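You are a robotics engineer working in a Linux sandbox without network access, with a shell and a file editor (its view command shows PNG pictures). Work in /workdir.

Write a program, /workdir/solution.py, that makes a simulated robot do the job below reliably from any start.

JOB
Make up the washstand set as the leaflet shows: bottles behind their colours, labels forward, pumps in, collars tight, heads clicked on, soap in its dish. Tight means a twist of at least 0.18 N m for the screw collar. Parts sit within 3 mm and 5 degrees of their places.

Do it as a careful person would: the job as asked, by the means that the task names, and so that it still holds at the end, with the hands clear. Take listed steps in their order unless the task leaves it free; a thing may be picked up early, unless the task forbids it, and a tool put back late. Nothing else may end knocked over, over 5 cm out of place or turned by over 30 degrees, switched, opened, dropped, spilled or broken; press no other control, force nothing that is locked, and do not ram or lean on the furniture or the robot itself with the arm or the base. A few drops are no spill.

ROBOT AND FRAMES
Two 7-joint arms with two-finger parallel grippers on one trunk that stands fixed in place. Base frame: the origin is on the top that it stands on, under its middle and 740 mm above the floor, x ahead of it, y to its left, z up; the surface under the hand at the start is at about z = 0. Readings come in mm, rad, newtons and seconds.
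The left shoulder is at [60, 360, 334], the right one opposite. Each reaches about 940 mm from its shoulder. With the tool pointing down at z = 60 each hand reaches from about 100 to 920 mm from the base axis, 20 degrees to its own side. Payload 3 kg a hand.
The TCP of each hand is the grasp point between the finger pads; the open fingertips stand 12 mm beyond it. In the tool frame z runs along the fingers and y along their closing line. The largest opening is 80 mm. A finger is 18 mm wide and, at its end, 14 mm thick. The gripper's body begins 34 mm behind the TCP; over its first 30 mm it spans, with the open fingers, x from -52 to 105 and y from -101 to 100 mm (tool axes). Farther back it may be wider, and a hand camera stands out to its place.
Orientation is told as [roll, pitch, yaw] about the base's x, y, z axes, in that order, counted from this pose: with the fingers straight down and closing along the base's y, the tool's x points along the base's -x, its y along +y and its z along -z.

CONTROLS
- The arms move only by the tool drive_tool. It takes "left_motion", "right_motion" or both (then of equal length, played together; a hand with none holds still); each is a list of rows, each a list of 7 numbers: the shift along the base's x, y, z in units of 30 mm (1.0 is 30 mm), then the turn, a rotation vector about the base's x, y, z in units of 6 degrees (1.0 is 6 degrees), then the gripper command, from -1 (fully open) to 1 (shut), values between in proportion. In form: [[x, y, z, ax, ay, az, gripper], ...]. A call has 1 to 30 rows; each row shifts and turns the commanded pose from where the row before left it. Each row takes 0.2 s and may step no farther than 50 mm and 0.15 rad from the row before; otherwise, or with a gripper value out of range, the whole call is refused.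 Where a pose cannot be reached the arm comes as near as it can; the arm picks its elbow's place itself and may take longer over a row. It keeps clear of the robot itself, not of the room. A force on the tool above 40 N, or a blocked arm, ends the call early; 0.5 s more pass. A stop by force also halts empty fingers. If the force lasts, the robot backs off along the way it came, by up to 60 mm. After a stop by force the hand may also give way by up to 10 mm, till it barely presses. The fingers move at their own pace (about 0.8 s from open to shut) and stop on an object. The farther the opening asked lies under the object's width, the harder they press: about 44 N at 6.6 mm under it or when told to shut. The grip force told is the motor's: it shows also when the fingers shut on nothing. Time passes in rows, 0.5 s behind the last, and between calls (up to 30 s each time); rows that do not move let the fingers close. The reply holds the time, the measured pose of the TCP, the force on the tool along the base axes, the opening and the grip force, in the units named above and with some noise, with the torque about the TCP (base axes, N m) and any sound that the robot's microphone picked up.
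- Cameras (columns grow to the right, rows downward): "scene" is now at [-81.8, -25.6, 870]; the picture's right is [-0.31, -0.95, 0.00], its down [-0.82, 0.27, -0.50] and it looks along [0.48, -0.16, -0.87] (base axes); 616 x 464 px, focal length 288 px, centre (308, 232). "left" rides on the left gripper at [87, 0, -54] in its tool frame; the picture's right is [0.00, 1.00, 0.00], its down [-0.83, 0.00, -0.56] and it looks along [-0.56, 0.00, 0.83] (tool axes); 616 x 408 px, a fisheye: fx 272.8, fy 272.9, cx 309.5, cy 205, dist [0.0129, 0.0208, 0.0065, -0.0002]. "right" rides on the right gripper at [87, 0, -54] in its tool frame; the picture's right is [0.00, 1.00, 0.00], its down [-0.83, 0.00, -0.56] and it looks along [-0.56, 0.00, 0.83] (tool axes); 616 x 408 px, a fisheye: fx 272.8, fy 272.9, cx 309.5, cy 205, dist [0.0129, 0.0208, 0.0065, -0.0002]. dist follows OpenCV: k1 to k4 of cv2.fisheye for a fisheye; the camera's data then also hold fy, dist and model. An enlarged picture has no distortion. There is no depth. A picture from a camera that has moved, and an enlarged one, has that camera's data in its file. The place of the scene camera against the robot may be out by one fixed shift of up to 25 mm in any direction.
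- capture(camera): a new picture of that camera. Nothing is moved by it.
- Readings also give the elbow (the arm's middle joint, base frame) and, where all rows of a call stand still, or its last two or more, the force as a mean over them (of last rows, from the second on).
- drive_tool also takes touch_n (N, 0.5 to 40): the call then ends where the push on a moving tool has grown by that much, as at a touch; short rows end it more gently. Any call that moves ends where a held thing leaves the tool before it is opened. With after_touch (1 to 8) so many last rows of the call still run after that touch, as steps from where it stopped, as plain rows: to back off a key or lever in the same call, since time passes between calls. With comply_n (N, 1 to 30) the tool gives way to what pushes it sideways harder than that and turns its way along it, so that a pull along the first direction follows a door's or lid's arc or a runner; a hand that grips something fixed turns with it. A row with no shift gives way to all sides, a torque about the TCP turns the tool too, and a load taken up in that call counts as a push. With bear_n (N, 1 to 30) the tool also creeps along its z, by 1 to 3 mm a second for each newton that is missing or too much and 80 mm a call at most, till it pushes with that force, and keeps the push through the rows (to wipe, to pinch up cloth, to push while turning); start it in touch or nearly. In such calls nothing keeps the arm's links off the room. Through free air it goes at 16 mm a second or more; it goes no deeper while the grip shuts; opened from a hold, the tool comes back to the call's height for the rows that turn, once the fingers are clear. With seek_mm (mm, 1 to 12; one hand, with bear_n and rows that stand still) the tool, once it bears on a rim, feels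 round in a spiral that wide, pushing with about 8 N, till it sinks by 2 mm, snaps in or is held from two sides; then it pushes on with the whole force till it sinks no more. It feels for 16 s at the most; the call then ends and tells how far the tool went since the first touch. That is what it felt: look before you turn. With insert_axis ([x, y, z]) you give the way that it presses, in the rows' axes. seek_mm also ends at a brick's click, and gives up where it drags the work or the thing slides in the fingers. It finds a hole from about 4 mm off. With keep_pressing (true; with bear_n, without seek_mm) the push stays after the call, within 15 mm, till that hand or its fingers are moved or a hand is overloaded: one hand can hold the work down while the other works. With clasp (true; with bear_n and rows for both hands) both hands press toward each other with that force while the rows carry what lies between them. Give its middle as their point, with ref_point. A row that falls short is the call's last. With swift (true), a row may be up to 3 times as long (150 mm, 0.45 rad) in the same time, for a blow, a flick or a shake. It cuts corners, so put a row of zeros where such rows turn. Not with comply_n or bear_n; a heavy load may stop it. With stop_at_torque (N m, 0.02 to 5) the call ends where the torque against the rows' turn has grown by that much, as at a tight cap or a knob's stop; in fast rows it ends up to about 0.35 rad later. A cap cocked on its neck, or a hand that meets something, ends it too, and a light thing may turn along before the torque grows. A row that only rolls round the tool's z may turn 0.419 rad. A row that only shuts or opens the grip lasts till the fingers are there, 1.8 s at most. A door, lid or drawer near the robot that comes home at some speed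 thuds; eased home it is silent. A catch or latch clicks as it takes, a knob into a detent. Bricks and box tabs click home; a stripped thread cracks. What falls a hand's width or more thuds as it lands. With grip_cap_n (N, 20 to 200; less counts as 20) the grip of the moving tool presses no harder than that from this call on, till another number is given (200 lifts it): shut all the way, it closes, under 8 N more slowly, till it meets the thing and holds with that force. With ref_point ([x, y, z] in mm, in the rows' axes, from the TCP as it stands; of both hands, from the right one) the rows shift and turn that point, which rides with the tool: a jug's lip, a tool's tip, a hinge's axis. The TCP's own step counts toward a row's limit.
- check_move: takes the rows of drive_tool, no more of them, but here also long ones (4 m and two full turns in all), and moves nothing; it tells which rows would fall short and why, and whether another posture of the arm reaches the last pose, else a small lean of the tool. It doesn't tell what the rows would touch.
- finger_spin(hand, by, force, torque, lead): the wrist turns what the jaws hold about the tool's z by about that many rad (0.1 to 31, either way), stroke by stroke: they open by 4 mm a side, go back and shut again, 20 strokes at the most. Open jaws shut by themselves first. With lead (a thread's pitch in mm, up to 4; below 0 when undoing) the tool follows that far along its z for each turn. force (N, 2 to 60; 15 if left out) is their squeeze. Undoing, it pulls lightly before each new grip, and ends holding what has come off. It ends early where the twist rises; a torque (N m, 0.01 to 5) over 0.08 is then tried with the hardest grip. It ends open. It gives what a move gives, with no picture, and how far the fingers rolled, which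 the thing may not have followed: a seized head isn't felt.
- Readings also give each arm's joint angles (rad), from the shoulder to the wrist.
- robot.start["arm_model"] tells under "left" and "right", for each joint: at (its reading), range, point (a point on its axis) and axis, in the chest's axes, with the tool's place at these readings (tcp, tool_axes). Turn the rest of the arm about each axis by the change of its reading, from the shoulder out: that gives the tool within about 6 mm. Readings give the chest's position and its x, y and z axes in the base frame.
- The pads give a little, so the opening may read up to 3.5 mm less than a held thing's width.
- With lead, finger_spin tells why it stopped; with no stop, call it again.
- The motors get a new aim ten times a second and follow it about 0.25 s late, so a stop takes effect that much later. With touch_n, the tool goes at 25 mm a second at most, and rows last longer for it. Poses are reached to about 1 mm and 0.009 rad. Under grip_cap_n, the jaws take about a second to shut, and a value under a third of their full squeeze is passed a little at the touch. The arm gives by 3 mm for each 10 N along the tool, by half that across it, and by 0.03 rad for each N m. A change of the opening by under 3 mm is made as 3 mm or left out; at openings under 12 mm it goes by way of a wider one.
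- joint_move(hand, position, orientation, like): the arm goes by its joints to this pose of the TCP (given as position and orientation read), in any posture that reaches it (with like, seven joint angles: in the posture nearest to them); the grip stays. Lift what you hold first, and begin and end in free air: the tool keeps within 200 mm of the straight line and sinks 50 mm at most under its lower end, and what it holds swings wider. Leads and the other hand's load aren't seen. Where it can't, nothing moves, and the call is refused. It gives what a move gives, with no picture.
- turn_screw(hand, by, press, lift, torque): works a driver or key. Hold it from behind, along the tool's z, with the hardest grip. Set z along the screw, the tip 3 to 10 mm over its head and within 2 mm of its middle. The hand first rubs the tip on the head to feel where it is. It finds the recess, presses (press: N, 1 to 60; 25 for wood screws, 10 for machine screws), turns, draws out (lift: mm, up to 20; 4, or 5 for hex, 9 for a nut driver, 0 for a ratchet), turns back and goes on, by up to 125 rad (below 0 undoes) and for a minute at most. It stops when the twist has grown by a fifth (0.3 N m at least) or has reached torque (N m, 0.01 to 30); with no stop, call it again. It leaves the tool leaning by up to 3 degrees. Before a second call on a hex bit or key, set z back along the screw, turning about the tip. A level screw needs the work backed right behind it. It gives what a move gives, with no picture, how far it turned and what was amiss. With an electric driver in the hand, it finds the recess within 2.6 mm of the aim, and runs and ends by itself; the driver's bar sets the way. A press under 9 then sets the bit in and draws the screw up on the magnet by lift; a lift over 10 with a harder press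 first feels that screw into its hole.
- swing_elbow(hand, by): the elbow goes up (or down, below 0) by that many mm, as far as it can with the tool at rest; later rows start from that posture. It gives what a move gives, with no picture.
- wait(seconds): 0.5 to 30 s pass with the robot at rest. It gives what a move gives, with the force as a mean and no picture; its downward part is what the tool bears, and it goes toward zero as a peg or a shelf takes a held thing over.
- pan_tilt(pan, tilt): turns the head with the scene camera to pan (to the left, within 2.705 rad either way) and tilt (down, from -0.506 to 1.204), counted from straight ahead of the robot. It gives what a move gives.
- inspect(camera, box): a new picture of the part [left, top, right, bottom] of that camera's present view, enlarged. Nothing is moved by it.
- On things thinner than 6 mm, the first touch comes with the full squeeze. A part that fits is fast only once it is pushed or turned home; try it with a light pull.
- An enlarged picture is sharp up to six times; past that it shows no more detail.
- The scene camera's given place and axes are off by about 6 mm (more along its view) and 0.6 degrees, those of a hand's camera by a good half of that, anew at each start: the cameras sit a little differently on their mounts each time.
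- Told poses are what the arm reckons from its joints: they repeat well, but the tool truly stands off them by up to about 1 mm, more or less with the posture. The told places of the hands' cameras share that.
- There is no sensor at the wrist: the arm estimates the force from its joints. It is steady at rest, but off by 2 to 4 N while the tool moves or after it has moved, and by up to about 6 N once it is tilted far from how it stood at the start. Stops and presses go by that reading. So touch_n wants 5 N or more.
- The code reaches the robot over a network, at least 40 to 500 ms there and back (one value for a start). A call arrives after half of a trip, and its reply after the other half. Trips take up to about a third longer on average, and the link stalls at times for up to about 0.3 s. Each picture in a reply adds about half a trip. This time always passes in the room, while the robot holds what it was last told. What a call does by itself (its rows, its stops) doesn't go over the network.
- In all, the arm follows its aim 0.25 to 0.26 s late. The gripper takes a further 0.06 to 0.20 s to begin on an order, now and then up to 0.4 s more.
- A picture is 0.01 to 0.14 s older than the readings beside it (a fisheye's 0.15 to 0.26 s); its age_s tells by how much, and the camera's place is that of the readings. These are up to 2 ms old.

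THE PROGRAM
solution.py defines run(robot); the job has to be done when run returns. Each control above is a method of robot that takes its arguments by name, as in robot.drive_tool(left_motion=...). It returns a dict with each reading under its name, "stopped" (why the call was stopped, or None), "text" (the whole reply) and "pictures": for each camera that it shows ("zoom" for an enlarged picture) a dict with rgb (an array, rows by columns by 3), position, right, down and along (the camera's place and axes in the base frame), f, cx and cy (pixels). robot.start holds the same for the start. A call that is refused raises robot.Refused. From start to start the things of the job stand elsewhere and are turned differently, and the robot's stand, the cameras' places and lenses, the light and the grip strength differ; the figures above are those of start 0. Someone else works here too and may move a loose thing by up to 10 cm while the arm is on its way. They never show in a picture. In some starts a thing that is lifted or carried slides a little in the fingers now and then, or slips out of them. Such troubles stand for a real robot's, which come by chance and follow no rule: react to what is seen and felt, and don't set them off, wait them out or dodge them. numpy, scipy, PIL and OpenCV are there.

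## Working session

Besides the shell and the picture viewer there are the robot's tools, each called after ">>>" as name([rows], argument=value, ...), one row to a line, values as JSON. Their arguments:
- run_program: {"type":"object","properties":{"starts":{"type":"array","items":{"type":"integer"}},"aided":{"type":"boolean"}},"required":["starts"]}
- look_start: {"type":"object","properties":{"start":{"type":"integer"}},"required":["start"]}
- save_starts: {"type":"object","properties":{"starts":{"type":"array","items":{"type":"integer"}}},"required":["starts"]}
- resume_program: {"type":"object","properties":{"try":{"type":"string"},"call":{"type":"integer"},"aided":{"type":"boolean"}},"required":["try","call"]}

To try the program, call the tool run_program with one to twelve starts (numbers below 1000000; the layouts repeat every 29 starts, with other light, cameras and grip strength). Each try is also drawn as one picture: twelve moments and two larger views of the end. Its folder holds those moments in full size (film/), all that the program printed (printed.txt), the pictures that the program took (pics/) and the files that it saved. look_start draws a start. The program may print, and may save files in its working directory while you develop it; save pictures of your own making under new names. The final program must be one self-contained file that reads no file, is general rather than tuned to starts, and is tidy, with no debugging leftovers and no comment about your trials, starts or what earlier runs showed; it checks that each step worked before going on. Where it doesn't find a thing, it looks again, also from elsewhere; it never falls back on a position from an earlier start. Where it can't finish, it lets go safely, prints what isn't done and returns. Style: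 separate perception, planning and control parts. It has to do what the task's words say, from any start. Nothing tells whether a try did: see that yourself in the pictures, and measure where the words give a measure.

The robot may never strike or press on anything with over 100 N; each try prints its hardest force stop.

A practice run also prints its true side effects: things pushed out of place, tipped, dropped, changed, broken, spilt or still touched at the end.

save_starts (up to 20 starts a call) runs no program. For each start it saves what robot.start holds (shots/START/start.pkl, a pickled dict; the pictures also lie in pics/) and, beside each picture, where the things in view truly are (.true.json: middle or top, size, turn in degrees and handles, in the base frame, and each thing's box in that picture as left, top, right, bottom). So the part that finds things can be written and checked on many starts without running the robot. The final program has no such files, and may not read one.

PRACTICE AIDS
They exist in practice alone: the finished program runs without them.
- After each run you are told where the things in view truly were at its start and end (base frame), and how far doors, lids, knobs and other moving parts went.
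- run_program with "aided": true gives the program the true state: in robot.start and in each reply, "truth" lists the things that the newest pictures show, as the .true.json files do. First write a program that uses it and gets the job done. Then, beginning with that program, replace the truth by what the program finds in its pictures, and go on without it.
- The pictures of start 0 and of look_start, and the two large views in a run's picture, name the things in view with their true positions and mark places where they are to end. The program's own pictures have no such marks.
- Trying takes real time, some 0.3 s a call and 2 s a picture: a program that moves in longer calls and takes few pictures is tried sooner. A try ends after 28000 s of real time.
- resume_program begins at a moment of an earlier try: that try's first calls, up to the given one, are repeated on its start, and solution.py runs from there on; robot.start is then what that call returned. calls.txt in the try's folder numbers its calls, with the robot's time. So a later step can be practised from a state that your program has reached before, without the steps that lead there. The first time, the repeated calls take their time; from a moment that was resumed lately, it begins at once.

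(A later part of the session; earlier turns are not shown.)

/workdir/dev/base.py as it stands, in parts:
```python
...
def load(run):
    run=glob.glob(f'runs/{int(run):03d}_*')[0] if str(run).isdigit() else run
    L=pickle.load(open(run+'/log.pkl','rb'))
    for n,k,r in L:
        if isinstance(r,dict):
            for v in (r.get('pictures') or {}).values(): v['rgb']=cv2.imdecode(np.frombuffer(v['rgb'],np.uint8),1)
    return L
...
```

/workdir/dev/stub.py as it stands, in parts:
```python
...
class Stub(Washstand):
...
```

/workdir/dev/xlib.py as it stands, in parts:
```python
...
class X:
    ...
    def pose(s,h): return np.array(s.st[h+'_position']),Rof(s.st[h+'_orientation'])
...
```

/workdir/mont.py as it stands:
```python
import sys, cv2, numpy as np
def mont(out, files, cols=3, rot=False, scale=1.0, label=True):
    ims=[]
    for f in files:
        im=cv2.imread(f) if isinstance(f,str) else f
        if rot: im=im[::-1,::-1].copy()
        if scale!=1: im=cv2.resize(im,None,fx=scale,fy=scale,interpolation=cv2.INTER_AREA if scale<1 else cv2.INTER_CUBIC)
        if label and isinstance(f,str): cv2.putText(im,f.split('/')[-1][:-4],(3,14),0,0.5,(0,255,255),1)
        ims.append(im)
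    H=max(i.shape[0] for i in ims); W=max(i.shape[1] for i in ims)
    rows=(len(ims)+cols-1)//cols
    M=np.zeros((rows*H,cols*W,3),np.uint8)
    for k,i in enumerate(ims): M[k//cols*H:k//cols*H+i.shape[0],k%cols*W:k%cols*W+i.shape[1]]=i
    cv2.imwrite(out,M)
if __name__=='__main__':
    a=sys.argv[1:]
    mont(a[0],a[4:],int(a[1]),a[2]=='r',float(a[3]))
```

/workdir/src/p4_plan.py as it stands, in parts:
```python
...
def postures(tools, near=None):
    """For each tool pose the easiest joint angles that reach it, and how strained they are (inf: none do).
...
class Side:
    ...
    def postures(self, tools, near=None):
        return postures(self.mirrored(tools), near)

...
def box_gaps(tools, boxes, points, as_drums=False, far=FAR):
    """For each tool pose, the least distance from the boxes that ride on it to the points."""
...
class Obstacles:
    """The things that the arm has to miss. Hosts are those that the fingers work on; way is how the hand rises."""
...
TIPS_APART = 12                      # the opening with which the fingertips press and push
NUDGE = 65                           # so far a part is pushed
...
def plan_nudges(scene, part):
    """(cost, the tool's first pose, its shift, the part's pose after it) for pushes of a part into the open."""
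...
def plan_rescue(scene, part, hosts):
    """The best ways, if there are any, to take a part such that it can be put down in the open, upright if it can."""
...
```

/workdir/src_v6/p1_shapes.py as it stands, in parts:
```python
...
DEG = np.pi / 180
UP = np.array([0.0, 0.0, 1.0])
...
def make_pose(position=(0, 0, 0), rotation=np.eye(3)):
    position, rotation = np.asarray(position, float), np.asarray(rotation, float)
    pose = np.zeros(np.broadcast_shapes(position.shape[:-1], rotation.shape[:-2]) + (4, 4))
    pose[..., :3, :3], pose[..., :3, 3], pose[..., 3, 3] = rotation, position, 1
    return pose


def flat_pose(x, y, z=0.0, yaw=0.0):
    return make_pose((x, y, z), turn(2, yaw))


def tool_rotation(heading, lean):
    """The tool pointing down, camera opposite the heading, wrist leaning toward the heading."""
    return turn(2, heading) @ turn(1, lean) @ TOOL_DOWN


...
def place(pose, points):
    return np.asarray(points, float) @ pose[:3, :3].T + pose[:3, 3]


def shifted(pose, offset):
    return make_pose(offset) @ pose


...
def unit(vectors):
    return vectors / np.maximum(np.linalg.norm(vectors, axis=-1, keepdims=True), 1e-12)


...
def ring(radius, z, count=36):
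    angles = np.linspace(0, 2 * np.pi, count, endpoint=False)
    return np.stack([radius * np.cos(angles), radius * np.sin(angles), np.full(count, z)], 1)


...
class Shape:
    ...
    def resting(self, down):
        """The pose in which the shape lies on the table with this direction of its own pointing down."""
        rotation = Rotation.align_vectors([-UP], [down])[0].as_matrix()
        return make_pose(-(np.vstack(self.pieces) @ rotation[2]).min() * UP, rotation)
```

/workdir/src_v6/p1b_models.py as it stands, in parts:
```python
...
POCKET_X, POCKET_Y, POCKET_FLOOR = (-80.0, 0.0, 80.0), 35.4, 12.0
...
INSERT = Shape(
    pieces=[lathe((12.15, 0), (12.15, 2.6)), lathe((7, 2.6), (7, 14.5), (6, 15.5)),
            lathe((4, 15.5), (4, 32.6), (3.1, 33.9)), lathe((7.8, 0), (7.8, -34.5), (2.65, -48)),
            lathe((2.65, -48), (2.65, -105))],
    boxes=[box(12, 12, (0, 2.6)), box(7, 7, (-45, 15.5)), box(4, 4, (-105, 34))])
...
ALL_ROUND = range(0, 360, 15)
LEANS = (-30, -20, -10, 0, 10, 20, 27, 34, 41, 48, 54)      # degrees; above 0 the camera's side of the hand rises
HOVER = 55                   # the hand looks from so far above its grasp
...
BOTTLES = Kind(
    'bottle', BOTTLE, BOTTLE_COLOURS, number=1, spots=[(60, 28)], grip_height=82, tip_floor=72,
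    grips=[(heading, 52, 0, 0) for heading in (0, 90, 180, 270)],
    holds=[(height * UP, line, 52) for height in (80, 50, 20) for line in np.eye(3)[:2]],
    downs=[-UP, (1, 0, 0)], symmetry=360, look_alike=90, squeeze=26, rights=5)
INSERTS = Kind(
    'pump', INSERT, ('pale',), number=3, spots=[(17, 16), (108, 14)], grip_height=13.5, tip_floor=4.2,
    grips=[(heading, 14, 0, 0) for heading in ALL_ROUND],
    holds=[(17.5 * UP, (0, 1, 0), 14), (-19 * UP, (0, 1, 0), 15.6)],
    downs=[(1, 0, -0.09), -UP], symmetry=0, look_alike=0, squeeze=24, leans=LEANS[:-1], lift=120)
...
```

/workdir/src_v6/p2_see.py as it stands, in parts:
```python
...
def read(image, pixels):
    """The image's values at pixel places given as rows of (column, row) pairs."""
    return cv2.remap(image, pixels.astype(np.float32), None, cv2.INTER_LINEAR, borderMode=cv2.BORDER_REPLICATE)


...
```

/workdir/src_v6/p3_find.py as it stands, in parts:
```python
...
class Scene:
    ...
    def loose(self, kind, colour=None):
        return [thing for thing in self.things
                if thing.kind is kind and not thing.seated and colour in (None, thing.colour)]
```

View /workdir/runs/047_start182/film.png

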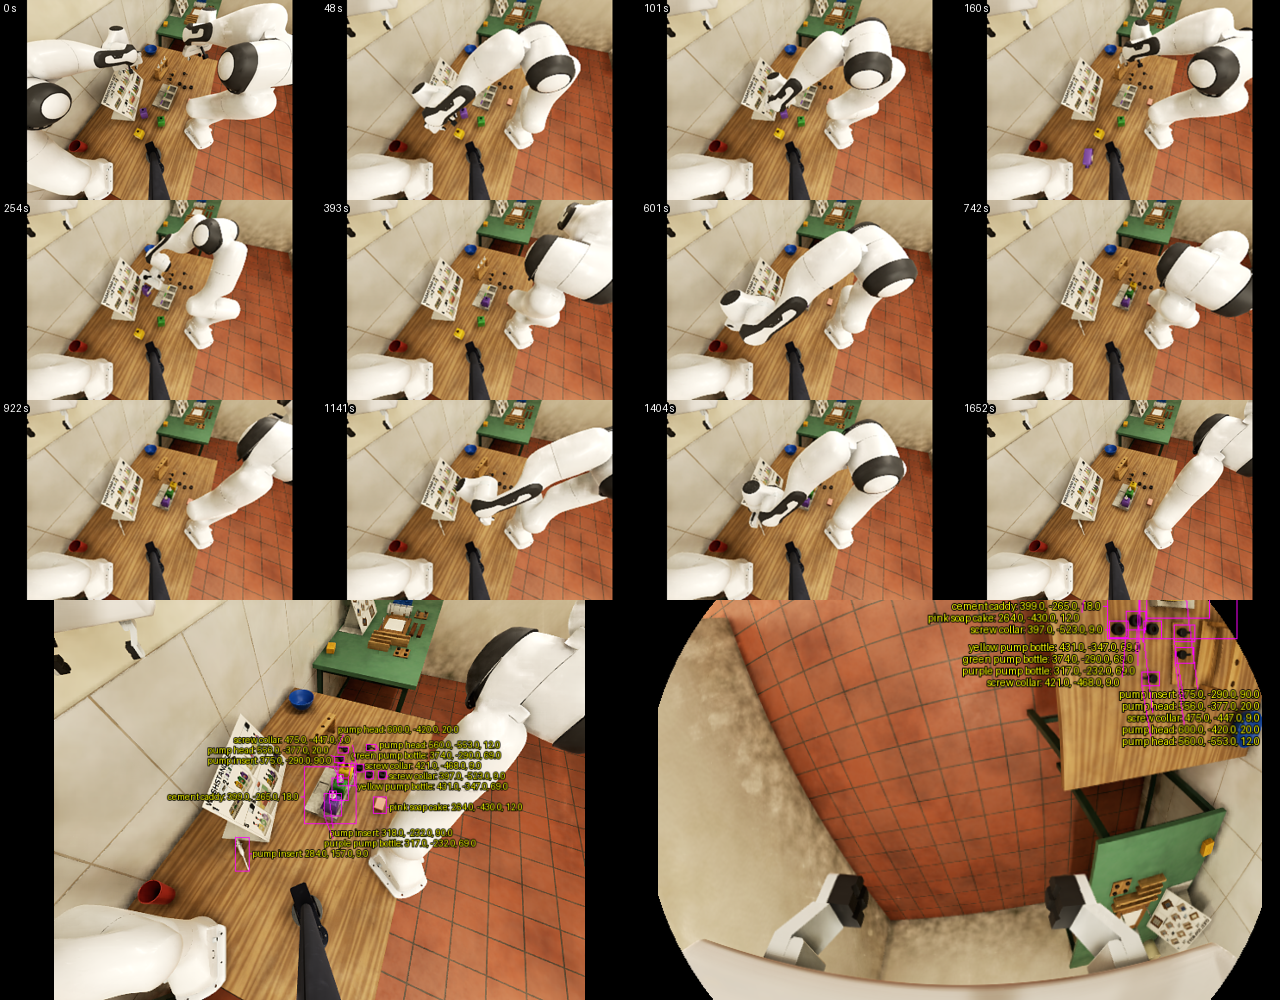

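```bash
cd /workdir && sed -n 1,200p src/p1b_models.py | cut -c1-170
```

```text
def rounded_square(half, radius, z):
    quarter = np.linspace(0, np.pi / 2, 7)
    arc = np.stack([half - radius * (1 - np.cos(quarter)), half - radius * (1 - np.sin(quarter)), np.full(7, z)], 1)
    return np.vstack([arc @ turn(2, k * np.pi / 2).T for k in range(4)])


def finger_boxes(opening, margin=0.0):
    half, grow = opening / 2, np.array([[-margin], [margin]])
    return [np.sort(extent * (1, side, 1), 0) + grow for side in (-1, 1) for extent in (
        box(9.5, (half, half + 15), (-6, 12)),
        box(10, (half + 4, half + 21), (-18, -6)),
        box(10.5, (half + 10, half + 27), (-34, -18)))]


# The right hand without its fingers, in the tool frame: body, block, camera on its stalk, cable and knob.
HAND_BOXES = [box(21, 102, (-60, -34)), box(24, 104, (-112, -60)), box((-52, 0), 19, (-82, -43)),
              box((0, 80), 6, (-98, -64)), box((76, 100), 14, (-82, -46)), box((76, 109), 14, (-72, -57)),
              box(8, (0, 104), (-126, -112)), box(26, (-91, 0), (-158, -112))]
WRIST_DRUMS = [box(33, 1, (-108, -85)), box(45, 1, (-300, -108))]      # round about the tool's axis


def hand_screens(opening):
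    """What of the hand hides things from its own camera."""
    return finger_boxes(opening, 1.3) + [box((-30, 22), 105, (-110, -33))]


# The caddy's front is its -y side; so are a bottle's label and a head's spout.
BOTTLE_COLOURS = ('yellow', 'green', 'purple')
POCKET_X, POCKET_Y, POCKET_FLOOR = (-80.0, 0.0, 80.0), 35.4, 12.0
MARK_Y, BLOCK_TOP, LEDGE_TOP = -2.0, 36.0, 18.2
DISH = np.array([0.0, -45.0, 12.0])
STAND_HOLES, STAND_TOP = (-60.0, 0.0, 60.0), 124.0
NECK_TOP = 113.0             # this and the next heights count from the bottle's foot
COLLAR_LOOSE, COLLAR_TIGHT = 107.5, 100.0
HEAD_HOME = 135.0
HEAD_TOP = 23.7              # from the head's own foot
THREAD_PITCH = 2.9

CADDY = Shape(
    pieces=[], boxes=[box(122, (-6.3, 73), (0, BLOCK_TOP)), box(122, (-73, -6.3), (0, LEDGE_TOP))],
    creases=np.vstack([rectangle(0, 33.35, 122, 39.65, BLOCK_TOP)[1:], rectangle(0, -49, 122, 24, LEDGE_TOP)[[0, 1, 3]],
                       rectangle(*DISH[:2], 34.65, 23.7, LEDGE_TOP),
                       *[rectangle(x, POCKET_Y, 28.2, 28.2, BLOCK_TOP) for x in POCKET_X]]))
BOTTLE = Shape(
    pieces=[np.vstack([rounded_square(*level) for level in (
        (22, 1, 0), (24.8, 2.5, 1.5), (26, 3.6, 5), (26, 3.6, 83.5), (24.9, 3.6, 88), (21, 3.6, 93))]),
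        lathe((11.9, 93), (11.9, NECK_TOP))],
    boxes=[box(26, 26, (0, 91)), box(12, 12, (91, NECK_TOP))], creases=loop(ring(8.9, NECK_TOP)))
BOTTLE_BODY = Shape(BOTTLE.pieces[:1], BOTTLE.boxes[:1])
INSERT = Shape(
    pieces=[lathe((12.15, 0), (12.15, 2.6)), lathe((7, 2.6), (7, 14.5), (6, 15.5)),
            lathe((4, 15.5), (4, 32.6), (3.1, 33.9)), lathe((7.8, 0), (7.8, -34.5), (2.65, -48)),
            lathe((2.65, -48), (2.65, -105))],
    boxes=[box(12, 12, (0, 2.6)), box(7, 7, (-45, 15.5)), box(4, 4, (-105, 34))])
COLLAR = Shape(pieces=[lathe((15.85, 0), (15.95, 18.4))], boxes=[box(15, 15, (0, 18.4))],
               creases=np.vstack([loop(ring(7.8, 18.4)), loop(ring(13.3, 0))]))
HEAD = Shape(
    pieces=[lathe((7.9, 0), (7.9, 11.8)),
            lathe((12.35, 11.8), (12.85, 12.3), (12.85, 22), (12.35, 22.7), (6, HEAD_TOP)),
            tube((0, 0, 17.8), (0, -31, 17.8), 3.3), tube((0, -30, 18.3), (0, -34.8, 13.6), 3)],
    boxes=[box(7.8, 7.8, (0, 12)), box(12, 12, (12, 24)), box(3.3, (-36, 0), (12, 21))])
SOAP = Shape(pieces=[rounded_box(31.05, 20.1, 0, 23.8, 5.2)], boxes=[box(31, 20, (0, 24))])
STAND = Shape([], [box(100, 40, (0, 10)), box(100, 18, (0, STAND_TOP))])
LEAFLET = Shape(
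    pieces=[], boxes=[box(208, 95 * (1 - level / 8), (33 * level - 33, 33 * level - 1)) for level in range(1, 8)],
    creases=loop([(-210, -96.5, 0), (210, -96.5, 0), (210, 0, 265), (-210, 0, 265)]),
    skin=np.vstack([sheet((-210, -97, 0), (420, 0, 0), (0, 96, 265), (16, 7)),
                    sheet((-210, 97, 0), (420, 0, 0), (0, -96, 265), (40, 20))]))
WALL = Shape([], [box(380, (70, 72), (0, 700))])      # a bound for the wall behind the leaflet, in its frame
MAST = Shape([], [box(42, 42, (0, 80)), box((-110, 74), 29, (75, 104))]
             + [box((-24 - z / 8, 26 - z / 9), 16 + z / 60, (z, z + 100)) for z in range(100, 900, 100)])
ARM_FOOT = Shape([], [box((-155, 0), 97, (0, 40)), box((-140, 0), 75, (0, 140)), box(72, 72, (0, 400))])
ARM_FOOT.skin = np.vstack([box_skin(extent, 18) for extent in ARM_FOOT.boxes[:2]]
                          + [ring(73 if z < 150 else 64, z, 28) for z in range(0, 400, 15)])
IDLE_ARM = Shape([], [box(60, 130, (274, 394)), box(80, 80, (394, 750))])      # turned with its first joint
IDLE_HAND = Shape([], [box(125, 125, (-20, 300))])


ALL_ROUND = range(0, 360, 15)
LEANS = (-30, -20, -10, 0, 10, 20, 27, 34, 41, 48, 54)      # degrees; above 0 the camera's side of the hand rises
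HOVER = 55                   # the hand looks from so far above its grasp


@dataclass(eq=False)
class Kind:
    """How parts of one sort look, lie and may be gripped."""
    name: str
    shape: Shape
    colours: tuple
    number: int              # of each colour
    spots: list              # it is searched for as a spot at such a height and of such a radius
    grip_height: float       # of the pads' middle on the upright part
    tip_floor: float         # the fingertips stay above this height on it
    grips: list              # on it: the hand's heading (degrees), width, y of the pads' middle, cost
    holds: list              # on a fallen part: the pads' middle, their closing line, width
    downs: list              # the directions of it that can point down when it rests, the usual one first
    symmetry: int            # the part fits its place after a turn by this many degrees; 0: after any
    look_alike: int          # its outline is the same after a turn by this many degrees; 0: after any
    squeeze: float           # N
    rights: int = 0          # let go with a tilt of up to so many degrees, it falls onto its foot
    bore: float = 0.0        # the radius of the opening in its foot
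    leans: tuple = LEANS     # of the hand on the upright part
    lift: float = HOVER      # it is taken up straight by so many mm


BOTTLES = Kind(
    'bottle', BOTTLE, BOTTLE_COLOURS, number=1, spots=[(60, 28)], grip_height=82, tip_floor=72,
    grips=[(heading, 52, 0, 0) for heading in (0, 90, 180, 270)],
    holds=[(height * UP, line, 52) for height in (80, 50, 20) for line in np.eye(3)[:2]],
    downs=[-UP, (1, 0, 0)], symmetry=360, look_alike=90, squeeze=26, rights=5)
INSERTS = Kind(
    'pump', INSERT, ('pale',), number=3, spots=[(17, 16), (108, 14)], grip_height=13.5, tip_floor=4.2,
    grips=[(heading, 14, 0, 0) for heading in ALL_ROUND],
    holds=[(17.5 * UP, (0, 1, 0), 14), (-19 * UP, (0, 1, 0), 15.6)],
    downs=[(1, 0, -0.09), -UP], symmetry=0, look_alike=0, squeeze=24, leans=LEANS[:-1], lift=120)
COLLARS = Kind(
    'collar', COLLAR, ('black',), number=3, spots=[(17, 16)], grip_height=15, tip_floor=3.5,
    grips=[(heading, 32, 0, 0) for heading in ALL_ROUND],
    holds=[(12 * UP, line, 32) for line in ring(1, 0, 12)[:6]] + [(9.2 * UP, UP, 18.4)],
    downs=[-UP, UP, (1, 0, 0)], symmetry=0, look_alike=0, squeeze=22, rights=35, bore=13.3)
HEADS = Kind(
    'head', HEAD, ('black',), number=3, spots=COLLARS.spots, grip_height=17, tip_floor=3.5,
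    grips=[(side + off, 25.4, 0, (off / 25) ** 2) for side in (90, 270) for off in range(-36, 37, 12)]
    + [(side, 49, -11.7, 8) for side in (0, 180)],
    holds=[((0, -11.7, 15), (0, 1, 0), 49), (17 * UP, (1, 0, 0), 25.4), (11.85 * UP, UP, 23.7)],
    downs=[-UP, UP, (0, -0.47, -0.88), (0.96, -0.28, 0), (-0.96, -0.28, 0),
           (0.88, -0.28, -0.37), (-0.88, -0.28, -0.37)],
    symmetry=360, look_alike=360, squeeze=48, rights=15, bore=4.2)
SOAPS = Kind(
    'soap', SOAP, ('pink',), number=1, spots=[(17, 24)], grip_height=20, tip_floor=11,
    grips=[(side, 62, y, abs(y) / 4) for side in (90, 270) for y in (-8, -4, 0, 4, 8)]
    + [(side, 40, 0, 0) for side in (0, 180)],
    holds=[(14 * UP, (1, 0, 0), 62), (11.9 * UP, UP, 23.8)],
    downs=[-UP, (0, 1, 0)], symmetry=180, look_alike=180, squeeze=20, rights=25, leans=(-25, -15, -6, -3) + LEANS)


@dataclass(eq=False)
class Thing:
    name: str
    shape: Shape
    pose: np.ndarray
    colour: str = None
    kind: Kind = None
    seated: bool = False     # it is in its place in the set
    fast: bool = False       # it is screwed tight or clicked on
    front_known: bool = True

    @property
    def corners(self):
        return place(self.pose, box_corners(self.shape.bounds))

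    @property
    def middle(self):
        return place(self.pose, self.shape.middle)

    @property
    def floor(self):
        return place(self.pose, np.vstack(self.shape.pieces))[:, 2].min()

    @property
    def upright(self):
        return tilt_of(self.pose) < 20 * DEG

    @property
    def screen(self):
        return self.pose, self.shape.boxes
```

```bash
cd /workdir && sed -n 55,72p runs/047_start182/dbg.txt | cut -c1-220; sed -n '195,198p;230,233p' runs/047_start182/calls.txt | cut -c1-300; cat dev/stub.py | head -70
```

```text
[183] == green bottle cost 12.1 lean 10 t 305.6  
[195] take green bottle score 0.93 sharp 0.9 seen 1.0 moved 3.0 |err [-0.4  1.3 -0.4] yaw 0.9 tilt 0.1/0
[197] drive_tool: right hand out of reach, approached as far as the arm can: row 9 (row 9: the arm would meet the robot's body; short by 4.0 mm and 0.0 rad)
[197] TROUBLE the hand did not get down to the green bottle
[218] caddy again 0.95 1.0
[221] pumps [0.96, 0.97, 0.99]
[221] scene: leaflet [  2.2   2.8 -18. ] yaw -0.5; caddy [-0.5  1.2  0.2] yaw 0.3; stand [0.2 0.3 0. ] yaw 0.3; yellow bottle [-0.4  0.7 -0.1] yaw 0.2; green bottle [-0.4  1.3 -0.4] yaw 0.9; soap [-0.5  0.4  0.8] yaw 0.1
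[224] lean purple bottle 0.95 0 0.95 0
[224] == green bottle cost 11.3 lean 10 t 363.2  
[230] take green bottle score 0.86 sharp 0.9 seen 1.0 moved 5.1 |err [-0.4 -0.1 -0. ] yaw -0.1 tilt 0.1/0
[232] drive_tool: right hand out of reach, approached as far as the arm can: row 10 (row 10: the arm would meet the robot's body; short by 5.0 mm and 0.0 rad)
[232] TROUBLE the hand did not get down to the green bottle
[252] caddy again 0.96 1.1
[256] pumps [0.96, 0.99, 0.99]
[256] scene: leaflet [  2.2   2.8 -18. ] yaw -0.5; caddy [-0.5  1.2  0.2] yaw 0.3; stand [0.2 0.3 0. ] yaw 0.4; yellow bottle [-0.4  0.7 -0.1] yaw 0.2; green bottle [-0.4 -0.1 -0. ] yaw -0.1; soap [-0.5  0.4  0.8] yaw 0.
[259] lean purple bottle 0.95 1 0.95 1
[259] == green bottle cost 19.6 lean 27 t 413.6  
[262] take green bottle score 0.91 sharp 1.0 seen 1.0 moved 2.0 |err [ 0.3  0.2 -0.2] yaw 0.2 tilt 0.2/0
195 328.3 s inspect
196 329.4 s drive_tool
197 331.8 s drive_tool
198 333.7 s drive_tool
230 375.4 s inspect
231 376.4 s drive_tool
232 379.0 s drive_tool
233 381.0 s drive_tool
"""the job's planning on true layouts, with no pictures and no physics"""
exec(open('dev/base.py').read())
import traceback
V=os.environ.get('V'); notes=[]
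def dbg(*a):
    if V: print(*a)
    if a[0] in('aside','TROUBLE'): notes.append(' '.join(map(str,a if a[0]!='aside' else (a[0],a[1],a[3]))))
    if a[0]=='== LEFT' or a[0]=='strokes of' and (a[1]<60 or abs(a[3])>35): notes.append(' '.join(map(str,a)))
    if a[0]=='calibrated': notes.append(f'cal {a[4]}')
    if a[0]=='==' and a[3]>14: notes.append(f'{a[1]} c{a[3]:.0f} l{a[5]} {a[8][:1]}{a[9][:1]}')
dbg_scene=dbg_stroke=dbg_push=lambda *a:None
vs_truth=lambda *a:''
class View:
    def __init__(s,arm): s.eye=place(arm.tool,CAMERA_IN_TOOL[:3,3])
class FakeArm(Arm):
    def __init__(s,side): s.side=side; s.calibration=Calibration(done=side is RIGHT); s.q=side.postures((survey_poses(RIGHT,0)[3] if side is RIGHT else LEFT.rest_pose)[None])[0][0]; s.T=s.aim=side.tools(s.q[None])[0]; s.opening=s.w=80; s.gripped=0; s.reading={'t':0,'text':'snap',side.name+'_grip_force':0}; s.next_width=32; s.snaps=0
    tool=property(lambda s:s.T); joints=property(lambda s:s.q); width=property(lambda s:s.w)
    def trace(s,poses,step=35,**o):
        q,st=s.side.postures(poses[-1][None],s.q[None])
        if np.isinf(st[0]): notes.append(f'unreach {traceback.extract_stack()[-3].name} {poses[-1][:3,3].round()}')
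        else: s.q=q[0]
        s.T=s.aim=poses[-1]; return True
    def grip(s,o,**k): s.opening=o; s.w=o or s.next_width
    def swing(s,q): s.q=q; s.T=s.aim=s.side.tools(q[None])[0]
    def capture(s): return View(s)
    def zoom(s,*a): return View(s)
def fit_pose(pics,shape,col,pose,*a,**k): return Fit(pose,1,1,1)
def fit_resting(p,part,*a): return Fit(part.pose,1,1,1)
def fit_held(p,part,*a): return Fit(part.pose,1,1,1)
wood_tints=lambda p:notes.append(f'sweep {len(p)}')
def screw_down(*a,**k): return True,True
def push_home(arm,**k): arm.snaps+=1
def label_signs(pics,b,bl):
    out=np.full(4,np.nan)
    for side in range(4):
        pts,n=side_patch(b,side)
        for p in pics:
            if unit(p.eye-pts.mean(0))@n>0.22 and blocked(p.eye,pts,bl).mean()<0.45: out[side]=float(abs(wrap(yaw_of(b.pose)+side*np.pi/2-b.turned))<0.3) if not b.seated else float(side==0)
    return out
_search=search_route
def search_route(*a):
    t0=time.time(); r=_search(*a); notes.append(f'rrt{"" if r else " FAIL"} {time.time()-t0:.0f}s'); return r
_out=way_out
def way_out(*a):
    t0=time.time(); r=_out(*a); notes.append(f'out{len(r)}/{time.time()-t0:.0f}s'); return r
class Stub(Washstand):
    def __init__(s,k):
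        s.arm,s.idle=FakeArm(RIGHT),FakeArm(LEFT); s.trail=[]; s.scene=Scene(); s.scene.things+=true_things(layout(k%29)); s.held=s.grasp=None; s.sweeps=0; s.stacks={p:[] for p in(0,1,2,'dish')}
        T={t.name:t for t in s.scene.things}; s.caddy,s.scene.stand=T['caddy'],T['stand']; rng=np.random.default_rng(k); s.colours=[str(c) for c in rng.permutation(BOTTLE_COLOURS)]
        th=s.scene.things; hull=cv2.convexHull(np.array([t.pose[:2,3] for t in th if t.colour or t.name=='leaflet'],np.float32)); P=TABLE[::4,::4].reshape(-1,2); d=cKDTree(Obstacles(s.scene).all[:,:2]).query(P)[0]
        big=Obstacles(s.scene,hosts=[t for t in th if t.kind or t.name in('caddy','stand')]).foreign; far=cKDTree(big[big[:,2]<300,:2]).query(P)[0]; o=-np.array([cv2.pointPolygonTest(hull,tuple(map(float,p)),True) for p in P]); hd=np.min([np.linalg.norm(P-t.pose[:2,3],axis=1) for t in th if t.kind is HEADS],0); s.scene.bare=P[(d>40)&(hd>80)&((o<0)|(o<140)&(far>110)&(P[:,1]<190)&(o<100+40*(P[:,1]>-300)))]; s.first=True; s.rng=rng
        if os.environ.get('FALL'):
            for kind in (BOTTLES,INSERTS,COLLARS,HEADS,SOAPS):
                if kind.name not in os.environ['FALL']: continue
                part=s.scene.loose(kind)[0]; down=np.array(kind.downs[-1 if kind is INSERTS else rng.integers(1,len(kind.downs))],float)
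                pts=Obstacles(s.scene,part).all; d=cKDTree(pts[pts[:,2]<300,:2]).query(s.scene.bare)[0]; ok=s.scene.bare[d>=min(d.max(),part.shape.radius+8)]; spot=ok[rng.integers(len(ok))]
                P=flat_pose(0,0,0,rng.uniform(0,6.28))@kind.shape.resting(unit(down)); part.pose=shifted(P,np.r_[spot-place(P,kind.shape.middle)[:2],0]); notes.append(f'[{part.name} t{tilt_of(part.pose)/DEG:.0f} r{radius_of(part.middle):.0f}]')
    def forget(s,*parts): s.last=parts and parts[0]; super().forget(*parts)
    def look_into(s,*a): return None
    def examine(s,spot,radius,colour,kinds):
        p=s.last; kind=p.kind; down=-p.pose[2,:3]
        to=min([unit(np.array(d,float)) for d in kind.downs]+[unit(down*(1,1,0))]*(kind in(COLLARS,INSERTS,BOTTLES)),key=lambda d:-d@down)
        R=Rotation.align_vectors([-UP],[p.pose[:3,:3]@to])[0].as_matrix(); m=p.middle; P=make_pose(m,R)@shifted(p.pose,-m); q=s.scene.add_part(kind,colour,P); q.pose=raised(P,-q.floor); q.turned=yaw_of(q.pose)
    def survey(s):
        if not s.first: return
        s.first=False
        for b in s.scene.loose(BOTTLES):
            if not b.upright: b.front_known=False; b.turned=0; continue
            b.turned=yaw_of(b.pose); b.pose=b.pose@flat_pose(0,0,0,s.rng.integers(4)*np.pi/2); pics=[s.look_at(b.corners,35)]; s.find_label(b,pics)
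            if not b.front_known or len(pics)>3: notes.append(f'label {b.name} {b.front_known} {len(pics)}')
```

```bash
cd /workdir && export OMP_NUM_THREADS=1 OPENBLAS_NUM_THREADS=1 && cat dev/base.py | head -30 && cat > tmp/k7.py <<'EOF'
import sys
exec(open('dev/stub.py').read().split("MISHAPS=4")[0])
L=pickle.load(open('runs/047_start182/log.pkl','rb')); T=[r['truth'] for n,k,r in L if isinstance(r,dict) and r.get('truth')]
t=next(t for ts in T[::-1] for t in ts if 'insert' in t['name'] and t['centre'][2]<20); print(t)
EOF
python3 tmp/k7.py | cut -c1-600
```

```text
import sys,pickle,json,glob,os,time; sys.path.insert(0,'.')
for f in sorted(glob.glob('src/p*.py'),key=lambda f:f.split('/')[1].split('_')[0]): exec(compile(open(f).read(),f,'exec'))
from mont import mont
np.set_printoptions(precision=2,suppress=True,linewidth=200)
def layout(s):
    T={}
    for c in ('scene','left','right'):
        j=json.load(open(f'shots/{s}/pics/000_{c}.true.json')); j=j if isinstance(j,list) else j.get('things',j)
        for t in j: T[(t['name'],tuple(t['centre']))]=t
    ts=list(T.values())
    if s==21: ts.append({**next(t for t in ts if 'insert' in t['name']),'centre':[400,-570,89]})
    if s==26: ts.append({'name':'washstand set leaflet','centre':[609,-186,133],'yaw':-74,'foot_top_z':[0,265]})
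    return ts
def true_pose(t):
    n=t['name']; x,y,z=t['centre']; a=t['yaw']*DEG
    if 'pump head' in n: return flat_pose(x-11.5*np.sin(a),y+11.5*np.cos(a),z-12,a)
    if 'insert' in n: return flat_pose(x,y,z+35.5,a)
    return flat_pose(x,y,t['foot_top_z'][0],a)
def true_things(ts):
    out=[]
    for t in ts:
        n=t['name']; T=true_pose(t)
        if 'caddy' in n: out.append(Thing('caddy',CADDY,T,'pale'))
        elif 'bottle' in n: out.append(Thing(n.split()[0]+' bottle',BOTTLE,T,n.split()[0],BOTTLES))
        elif 'insert' in n: out.append(Thing('pump',INSERT,T,'pale',INSERTS))
        elif 'collar' in n: out.append(Thing('collar',COLLAR,T,'black',COLLARS))
        elif 'pump head' in n: out.append(Thing('head',HEAD,T,'black',HEADS))
        elif 'soap' in n: out.append(Thing('soap',SOAP,T,'pink',SOAPS))
        elif 'leaflet' in n: out+=[Thing('leaflet',LEAFLET,T),Thing('wall',WALL,T)]
    ins=[t for t in out if t.kind is INSERTS]
{'name': 'pump insert', 'centre': [284.0, 157.0, 9.0], 'size': [24.0, 24.0, 139.0], 'yaw': 86.0, 'tilt': 85, 'foot_top_z': [-14.0, 32.0]}
```

```bash
cd /workdir && grep -n "def find_bare_table" -A28 src/p3_find.py | cut -c1-160; sed -n 290,312p src/p4_plan.py | cut -c1-150
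```

```text
117:def find_bare_table(pictures, things):
118-    """Places amid the things, or near them and far from all else, where the table's wood is seen all round.
119-
120-    The heads stand on a board that looks like the table, so places near them don't count.
121-    """
122-    def distance_to(cells):
123-        return CELL * cv2.distanceTransform(np.pad(~cells, 1).astype(np.uint8), cv2.DIST_L2, 5)[1:-1, 1:-1]
124-    taken = cv2.blur(plan_views(pictures, ('wood',), 0, [thing.screen for thing in things])[0], (5, 5)) < 0.5
125-    hull = cv2.convexHull(np.array([thing.pose[:2, 3] for thing in things], np.float32))
126-    outside = -np.array([[cv2.pointPolygonTest(hull, cell, True) for cell in row] for row in TABLE.tolist()])
127-    bare = (distance_to(taken) > 38) & ((outside < 0) | (outside < 140) & (distance_to(taken & (outside > 100)) > 110))
128-    for head in (thing for thing in things if thing.kind is HEADS):
129-        bare &= np.linalg.norm(TABLE - head.pose[:2, 3], axis=2) > 80
130-    return TABLE[::4, ::4][bare[::4, ::4]]
131-
132-
133-def is_there(pictures, part):
134-    """Whether wide pictures show a part's colour at its place, or don't show that place at all."""
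135-    bulk = place(part.pose, part.shape.bulk)[None]
136-    readings = [max(picture.likeness(shade, bulk)[0] for shade in SHADES.get(part.colour, [part.colour]))
137-                for picture in pictures if picture.shows(bulk)[0]]
138-    return not readings or np.mean(readings) > 0.4
139-
140-
141-def mark_colours(pictures, caddy):
142-    """The colour of the mark before each pocket."""
143-    def likeness(colour, x):
144-        mark = sheet((x - 18, MARK_Y - 2, BLOCK_TOP), np.array((36, 0, 0)), np.array((0, 4, 0)), (4, 4))
145-        mark = place(caddy.pose, mark)


def best_pairs(grasps, picks, puts):
    """(cost, grasp to pick with, grasp to put down with) for each family, the cheapest first."""
    pairs = []
    for family in set(grasps.families):
        members = np.flatnonzero(grasps.families == family)
        pick, put = members[picks[members].argmin()], members[puts[members].argmin()]
        pairs.append((picks[pick] + puts[put] + grasps.costs[pick], pick, put))
    return sorted(pair for pair in pairs if np.isfinite(pair[0]))


def routes_over(start, goal):
    """The straight way between two postures, then ways that pass ever higher over the table."""
    yield [start, goal]
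    for height, reach in itertools.product((155, 225, 265, 315, 370, 430), (700, 430)):
        overs = arm_frames(np.array([start, goal]))[0]
        overs[:, 2, 3] = np.maximum(overs[:, 2, 3], height)
        radii, outward = radius_of(overs[:, :3, 3]), turn(2, azimuth_of(overs[:, :3, 3]))[:, :, 0]
        overs[:, :3, 3] -= np.maximum(radii - reach, 0)[:, None] * outward
        for _ in range(5):
            joints, strain = postures(overs)
            overs[:, :3, 3] += 25 * (strain > 3)[:, None] * outward
```

```bash
cd /workdir && export OMP_NUM_THREADS=1 OPENBLAS_NUM_THREADS=1 && cat > tmp/k7.py <<'EOF'
import sys
exec(open('dev/stub.py').read().split("MISHAPS=4")[0])
w=Stub(8); sc=w.scene
for p,x in zip(sc.loose(BOTTLES),POCKET_X): p.pose=w.caddy.pose@flat_pose(x,POCKET_Y,POCKET_FLOOR); p.seated=True
part=sc.loose(INSERTS)[0]
P=INSERT.resting(unit(np.array((1,0,-0.09)))); ax=P[:3,2]; P=flat_pose(0,0,0,np.arctan2(157-118,284-256)*0+np.radians(float(sys.argv[1]))-np.arctan2(ax[1],ax[0]))@P
part.pose=shifted(P,np.r_[np.array((284,157))-place(P,INSERT.middle)[:2],0])
print(place(part.pose,np.array([(0,0,34),(0,0,-105),INSERT.bulk])), place(next(t for t in sc.things if t.name=='leaflet').pose,np.array([(-210,-97,0),(-210,97,0),(210,-97,0),(210,97,0)])))
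print('rescue',len(plan_rescue(sc,part,[])))
around, middle = Obstacles(sc, part).all, place(part.pose, part.shape.bulk)
skin = place(part.pose, part.shape.skin) - middle
rotations = np.array([tool_rotation(heading * DEG, lean * DEG) for heading in ALL_ROUND for lean in LEANS[:9:2]])
for way in ring(1,0,16):
    poses = np.array([shifted(part.pose, share * NUDGE * way) for share in np.linspace(0, 1, 4)])
    gaps = box_gaps(poses, part.shape.boxes, around)
    strays = [np.linalg.norm(sc.bare - pose[:2, 3], axis=1).min() for pose in poses]
    back = (skin[abs(skin @ np.cross(UP, way)) < 22] @ way).min() - 26
    starts = make_pose(np.r_[(middle + back * way)[:2], np.clip(middle[2], 16, 26)], rotations)
    costs = Obstacles(sc).costs(starts, TIPS_APART, (0, HOVER))
    print(way[:2],gaps.round(),np.round(strays),round(back),np.isfinite(costs).sum(),np.isfinite(sc.side.postures(starts)[1]).sum())
print(len(plan_nudges(sc,part)))
EOF
python3 tmp/k7.py 38 | cut -c1-200
```

```text
[[338.55 199.62  15.15]
 [229.45 114.38   2.69]
 [300.29 169.72  10.78]] [[ 288.04   47.94    0.  ]
 [ 379.12  219.23    0.  ]
 [ 658.88 -149.23    0.  ]
 [ 749.96   22.06    0.  ]]
rescue 0
[1. 0.] [10.  4.  5.  3.] [160. 182. 203. 225.] -59 9 120
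[0.92 0.38] [10.  8. -1. -2.] [160. 181. 202. 223.] -114 46 120
[0.71 0.71] [10.  5. -1.  3.] [160. 177. 195. 213.] -116 39 120
[0.38 0.92] [10.  5.  2.  3.] [160. 171. 184. 198.] -71 4 120
[0. 1.] [10.  6.  2.  4.] [160. 163. 169. 177.] -50 0 120
[-0.38  0.92] [10.  5.  3.  1.] [160. 155. 152. 152.] -39 0 120
[-0.71  0.71] [10.  5.  5.  5.] [160. 147. 136. 127.] -40 0 120
[-0.92  0.38] [10. 11. 13. 15.] [160. 141. 123. 106.] -45 0 120
[-1.  0.] [10. 19. 29. 40.] [160. 139. 117.  95.] -58 0 120
[-0.92 -0.38] [10. 26. 42. 58.] [160. 140. 120. 100.] -74 0 120
[-0.71 -0.71] [10. 31. 50. 60.] [160. 145. 129. 114.] -75 0 117
[-0.38 -0.92] [10. 30. 51. 47.] [160. 152. 143. 135.] -71 0 117
[-0. -1.] [10. 28. 47. 29.] [160. 160. 160. 160.] -50 0 120
[ 0.38 -0.92] [10. 24. 37. 20.] [160. 168. 176. 179.] -42 0 120
[ 0.71 -0.71] [10. 16. 23. 19.] [160. 175. 191. 190.] -36 0 120
[ 0.92 -0.38] [10.  9.  8.  7.] [160. 180. 200. 210.] -45 2 120
0
```

```bash
cd /workdir && for d in runs/0[34][0-9]_*; do if ! grep -q "DROP\|TIPPED" $d/dbg.txt 2>/dev/null && [ -f $d/printed.txt ]; then n=$(grep -c "left the fingers" $d/printed.txt); echo "${d:5:3} $n"; fi; done | awk '{r[$1]++; if($2>0){d[$1]++; s[$1]+=$2}} END{for(k in r) print k, r[k], d[k]+0, s[k]+0}' | sort | tr '\n' ';'
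```

```text
030 12 0 0;033 4 0 0;034 10 0 0;035 10 0 0;037 1 0 0;038 1 0 0;039 1 0 0;040 1 0 0;041 2 0 0;042 2 0 0;043 3 0 0;044 10 0 0;045 10 0 0;
```

```bash
cd /workdir && for d in runs/0[1234][0-9]_*; do if ! grep -q "DROP\|TIPPED" $d/dbg.txt 2>/dev/null && [ -f $d/printed.txt ]; then n=$(grep -c "held thing\|left the fingers" $d/printed.txt); echo "${d:5:3} $n"; fi; done | awk '{r[$1]++; if($2>0){d[$1]++; s[$1]+=$2}} END{for(k in r) print k, r[k], d[k]+0, s[k]+0}' | sort | tr '\n' ';'; echo; for d in runs/0[234][0-9]_*; do if ! grep -q "DROP\|TIPPED" $d/dbg.txt 2>/dev/null; then grep -B6 "TROUBLE.*held thing" $d/dbg.txt 2>/dev/null | grep "held [a-z]* \|take \|width" | tail -1 | cut -c1-50 | sed "s|^|${d:5} |"; fi; done; grep -h "spot\|TROUBLE\|== " runs/04[45]_start153/dbg.txt | cut -c1-130 | sed -n 12,50p
```

```text
010 10 0 0;011 10 0 0;012 1 0 0;013 1 0 0;014 6 0 0;015 8 0 0;016 4 0 0;017 1 0 0;018 1 0 0;019 1 0 0;020 2 0 0;021 4 0 0;022 1 0 0;023 1 0 0;024 1 0 0;025 1 0 0;026 1 0 0;027 8 1 1;028 10 0 0;030 12 2 2;033 4 0 0;034 10 0 0;035 10 2 5;037 1 1 1;038 1 0 0;039 1 0 0;040 1 0 0;041 2 0 0;042 2 0 0;043 3 0 0;044 10 0 0;045 10 2 5;
027_start5 [170] TROUBLE the arm was stopped: stopped (right 
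030_start36 [385] TROUBLE the move was stopped: stopped in row
030_start38 [410] TROUBLE the arm was stopped: stopped (right 
037_start23 [575] TROUBLE the arm was stopped: stopped (right 
045_start153 [525] TROUBLE the move was stopped: stopped in row
045_start168 [718] TROUBLE the move was stopped: stopped in row
[118] == green bottle cost 11.4 lean 10 t 152.2  
[132] TROUBLE the hand did not get down to the green bottle
[155] == green bottle cost 11.5 lean 10 t 201.2  
[167] TROUBLE the move was stopped: stopped in row 5 (right hand): the held thing left the tool; the commanded pose is now the mea
[199] spot green 0 [ 108. -128.   60.] bottle 0.85 0.88 1.0 91 |err [-1.6 -1.   0.1] yaw -93.0 tilt 91.3/90
[202] == green bottle cost 95.9 lean 106 t 268.6 DETOUR 
[228] spot green 0 [268. -84.  60.] bottle 0.84 0.82 1.0 90 |err [-1.1 -1.1 -0.2] yaw 157.0 tilt 89.7/90
[228] == green bottle cost 26.7 lean 60 t 314.1 DETOUR 
[242] TROUBLE the arm was stopped: stopped (right hand): the held thing left the tool; the commanded pose is now the measured one
[273] spot green 0 [ 876. -500.   60.] bottle 0.85 0.87 1.0 90 |err [ 0.3  0.2 -0. ] yaw 113.7 tilt 90.3/90
[277] == green bottle cost 118.3 lean 120 t 388.9 DETOUR 
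[310] TROUBLE the arm was stopped: stopped (right hand): the force on the tool passed its limit at 56 N (the readings are from aft
[336] spot green 0 [ 292. -100.   60.] bottle 0.73 0.6 1.0 92 |err [-1.3 -0.  -0.1] yaw 169.7 tilt 92.3/90
[338] spot green 0 [ 420. -268.   60.] bottle 0.34 0.67 0.66 91 |err [  66.  -150.7   18.6] yaw 38.4 tilt 91.3/90
[340] TROUBLE no green bottle was found
[363] spot green 0 [ 692. -840.   60.] bottle 0.12 0.24 1.0 0 |err [ 352.3 -785.9   30.5] yaw 51.9 tilt 0.0/90
[369] spot green 0 [308. -96.  60.] bottle 0.71 0.74 1.0 89 |err [-0.5 -1.1  0.1] yaw -14.9 tilt 89.3/90
[371] == green bottle cost 91.4 lean 89 t 528.8 DETOUR 
[391] spot green 0 [296. -88.  60.] bottle 0.85 0.83 1.0 90 |err [-1.  -0.7 -0.1] yaw 108.5 tilt 90.4/90
[391] == green bottle cost 27.6 lean 60 t 562.7 DETOUR 
[417] == green bottle cost 6.8 lean 0 t 613.0  
[435] == yellow bottle cost 6.5 lean 0 t 639.7  
[460] == pump cost 2.9 lean 10 t 675.3  
[468] TROUBLE the move was stopped: stopped in row 5 (right hand): the held thing left the tool; the commanded pose is now the mea
[499] == pump cost 2.9 lean 10 t 725.9  
[517] == pump cost 2.7 lean 10 t 761.4  
[525] TROUBLE the move was stopped: stopped in row 4 (right hand): the held thing left the tool; the commanded pose is now the mea
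[551] == pump cost 2.7 lean 10 t 804.1  
[569] == pump cost 2.6 lean 0 t 839.2  
[585] == collar cost 6.5 lean 10 t 870.6  
[750] == collar cost 5.9 lean 0 t 1134.3  
[870] == collar cost 5.8 lean 0 t 1335.7  
[953] == head cost 4.3 lean 10 t 1482.7  
[997] TROUBLE the spout does not point to the front
[1030] == head cost 5.0 lean 10 t 1582.8  
[1058] == head cost 3.1 lean 0 t 1621.2  
[1085] == soap cost 16.3 lean 30 t 1655.1  
```

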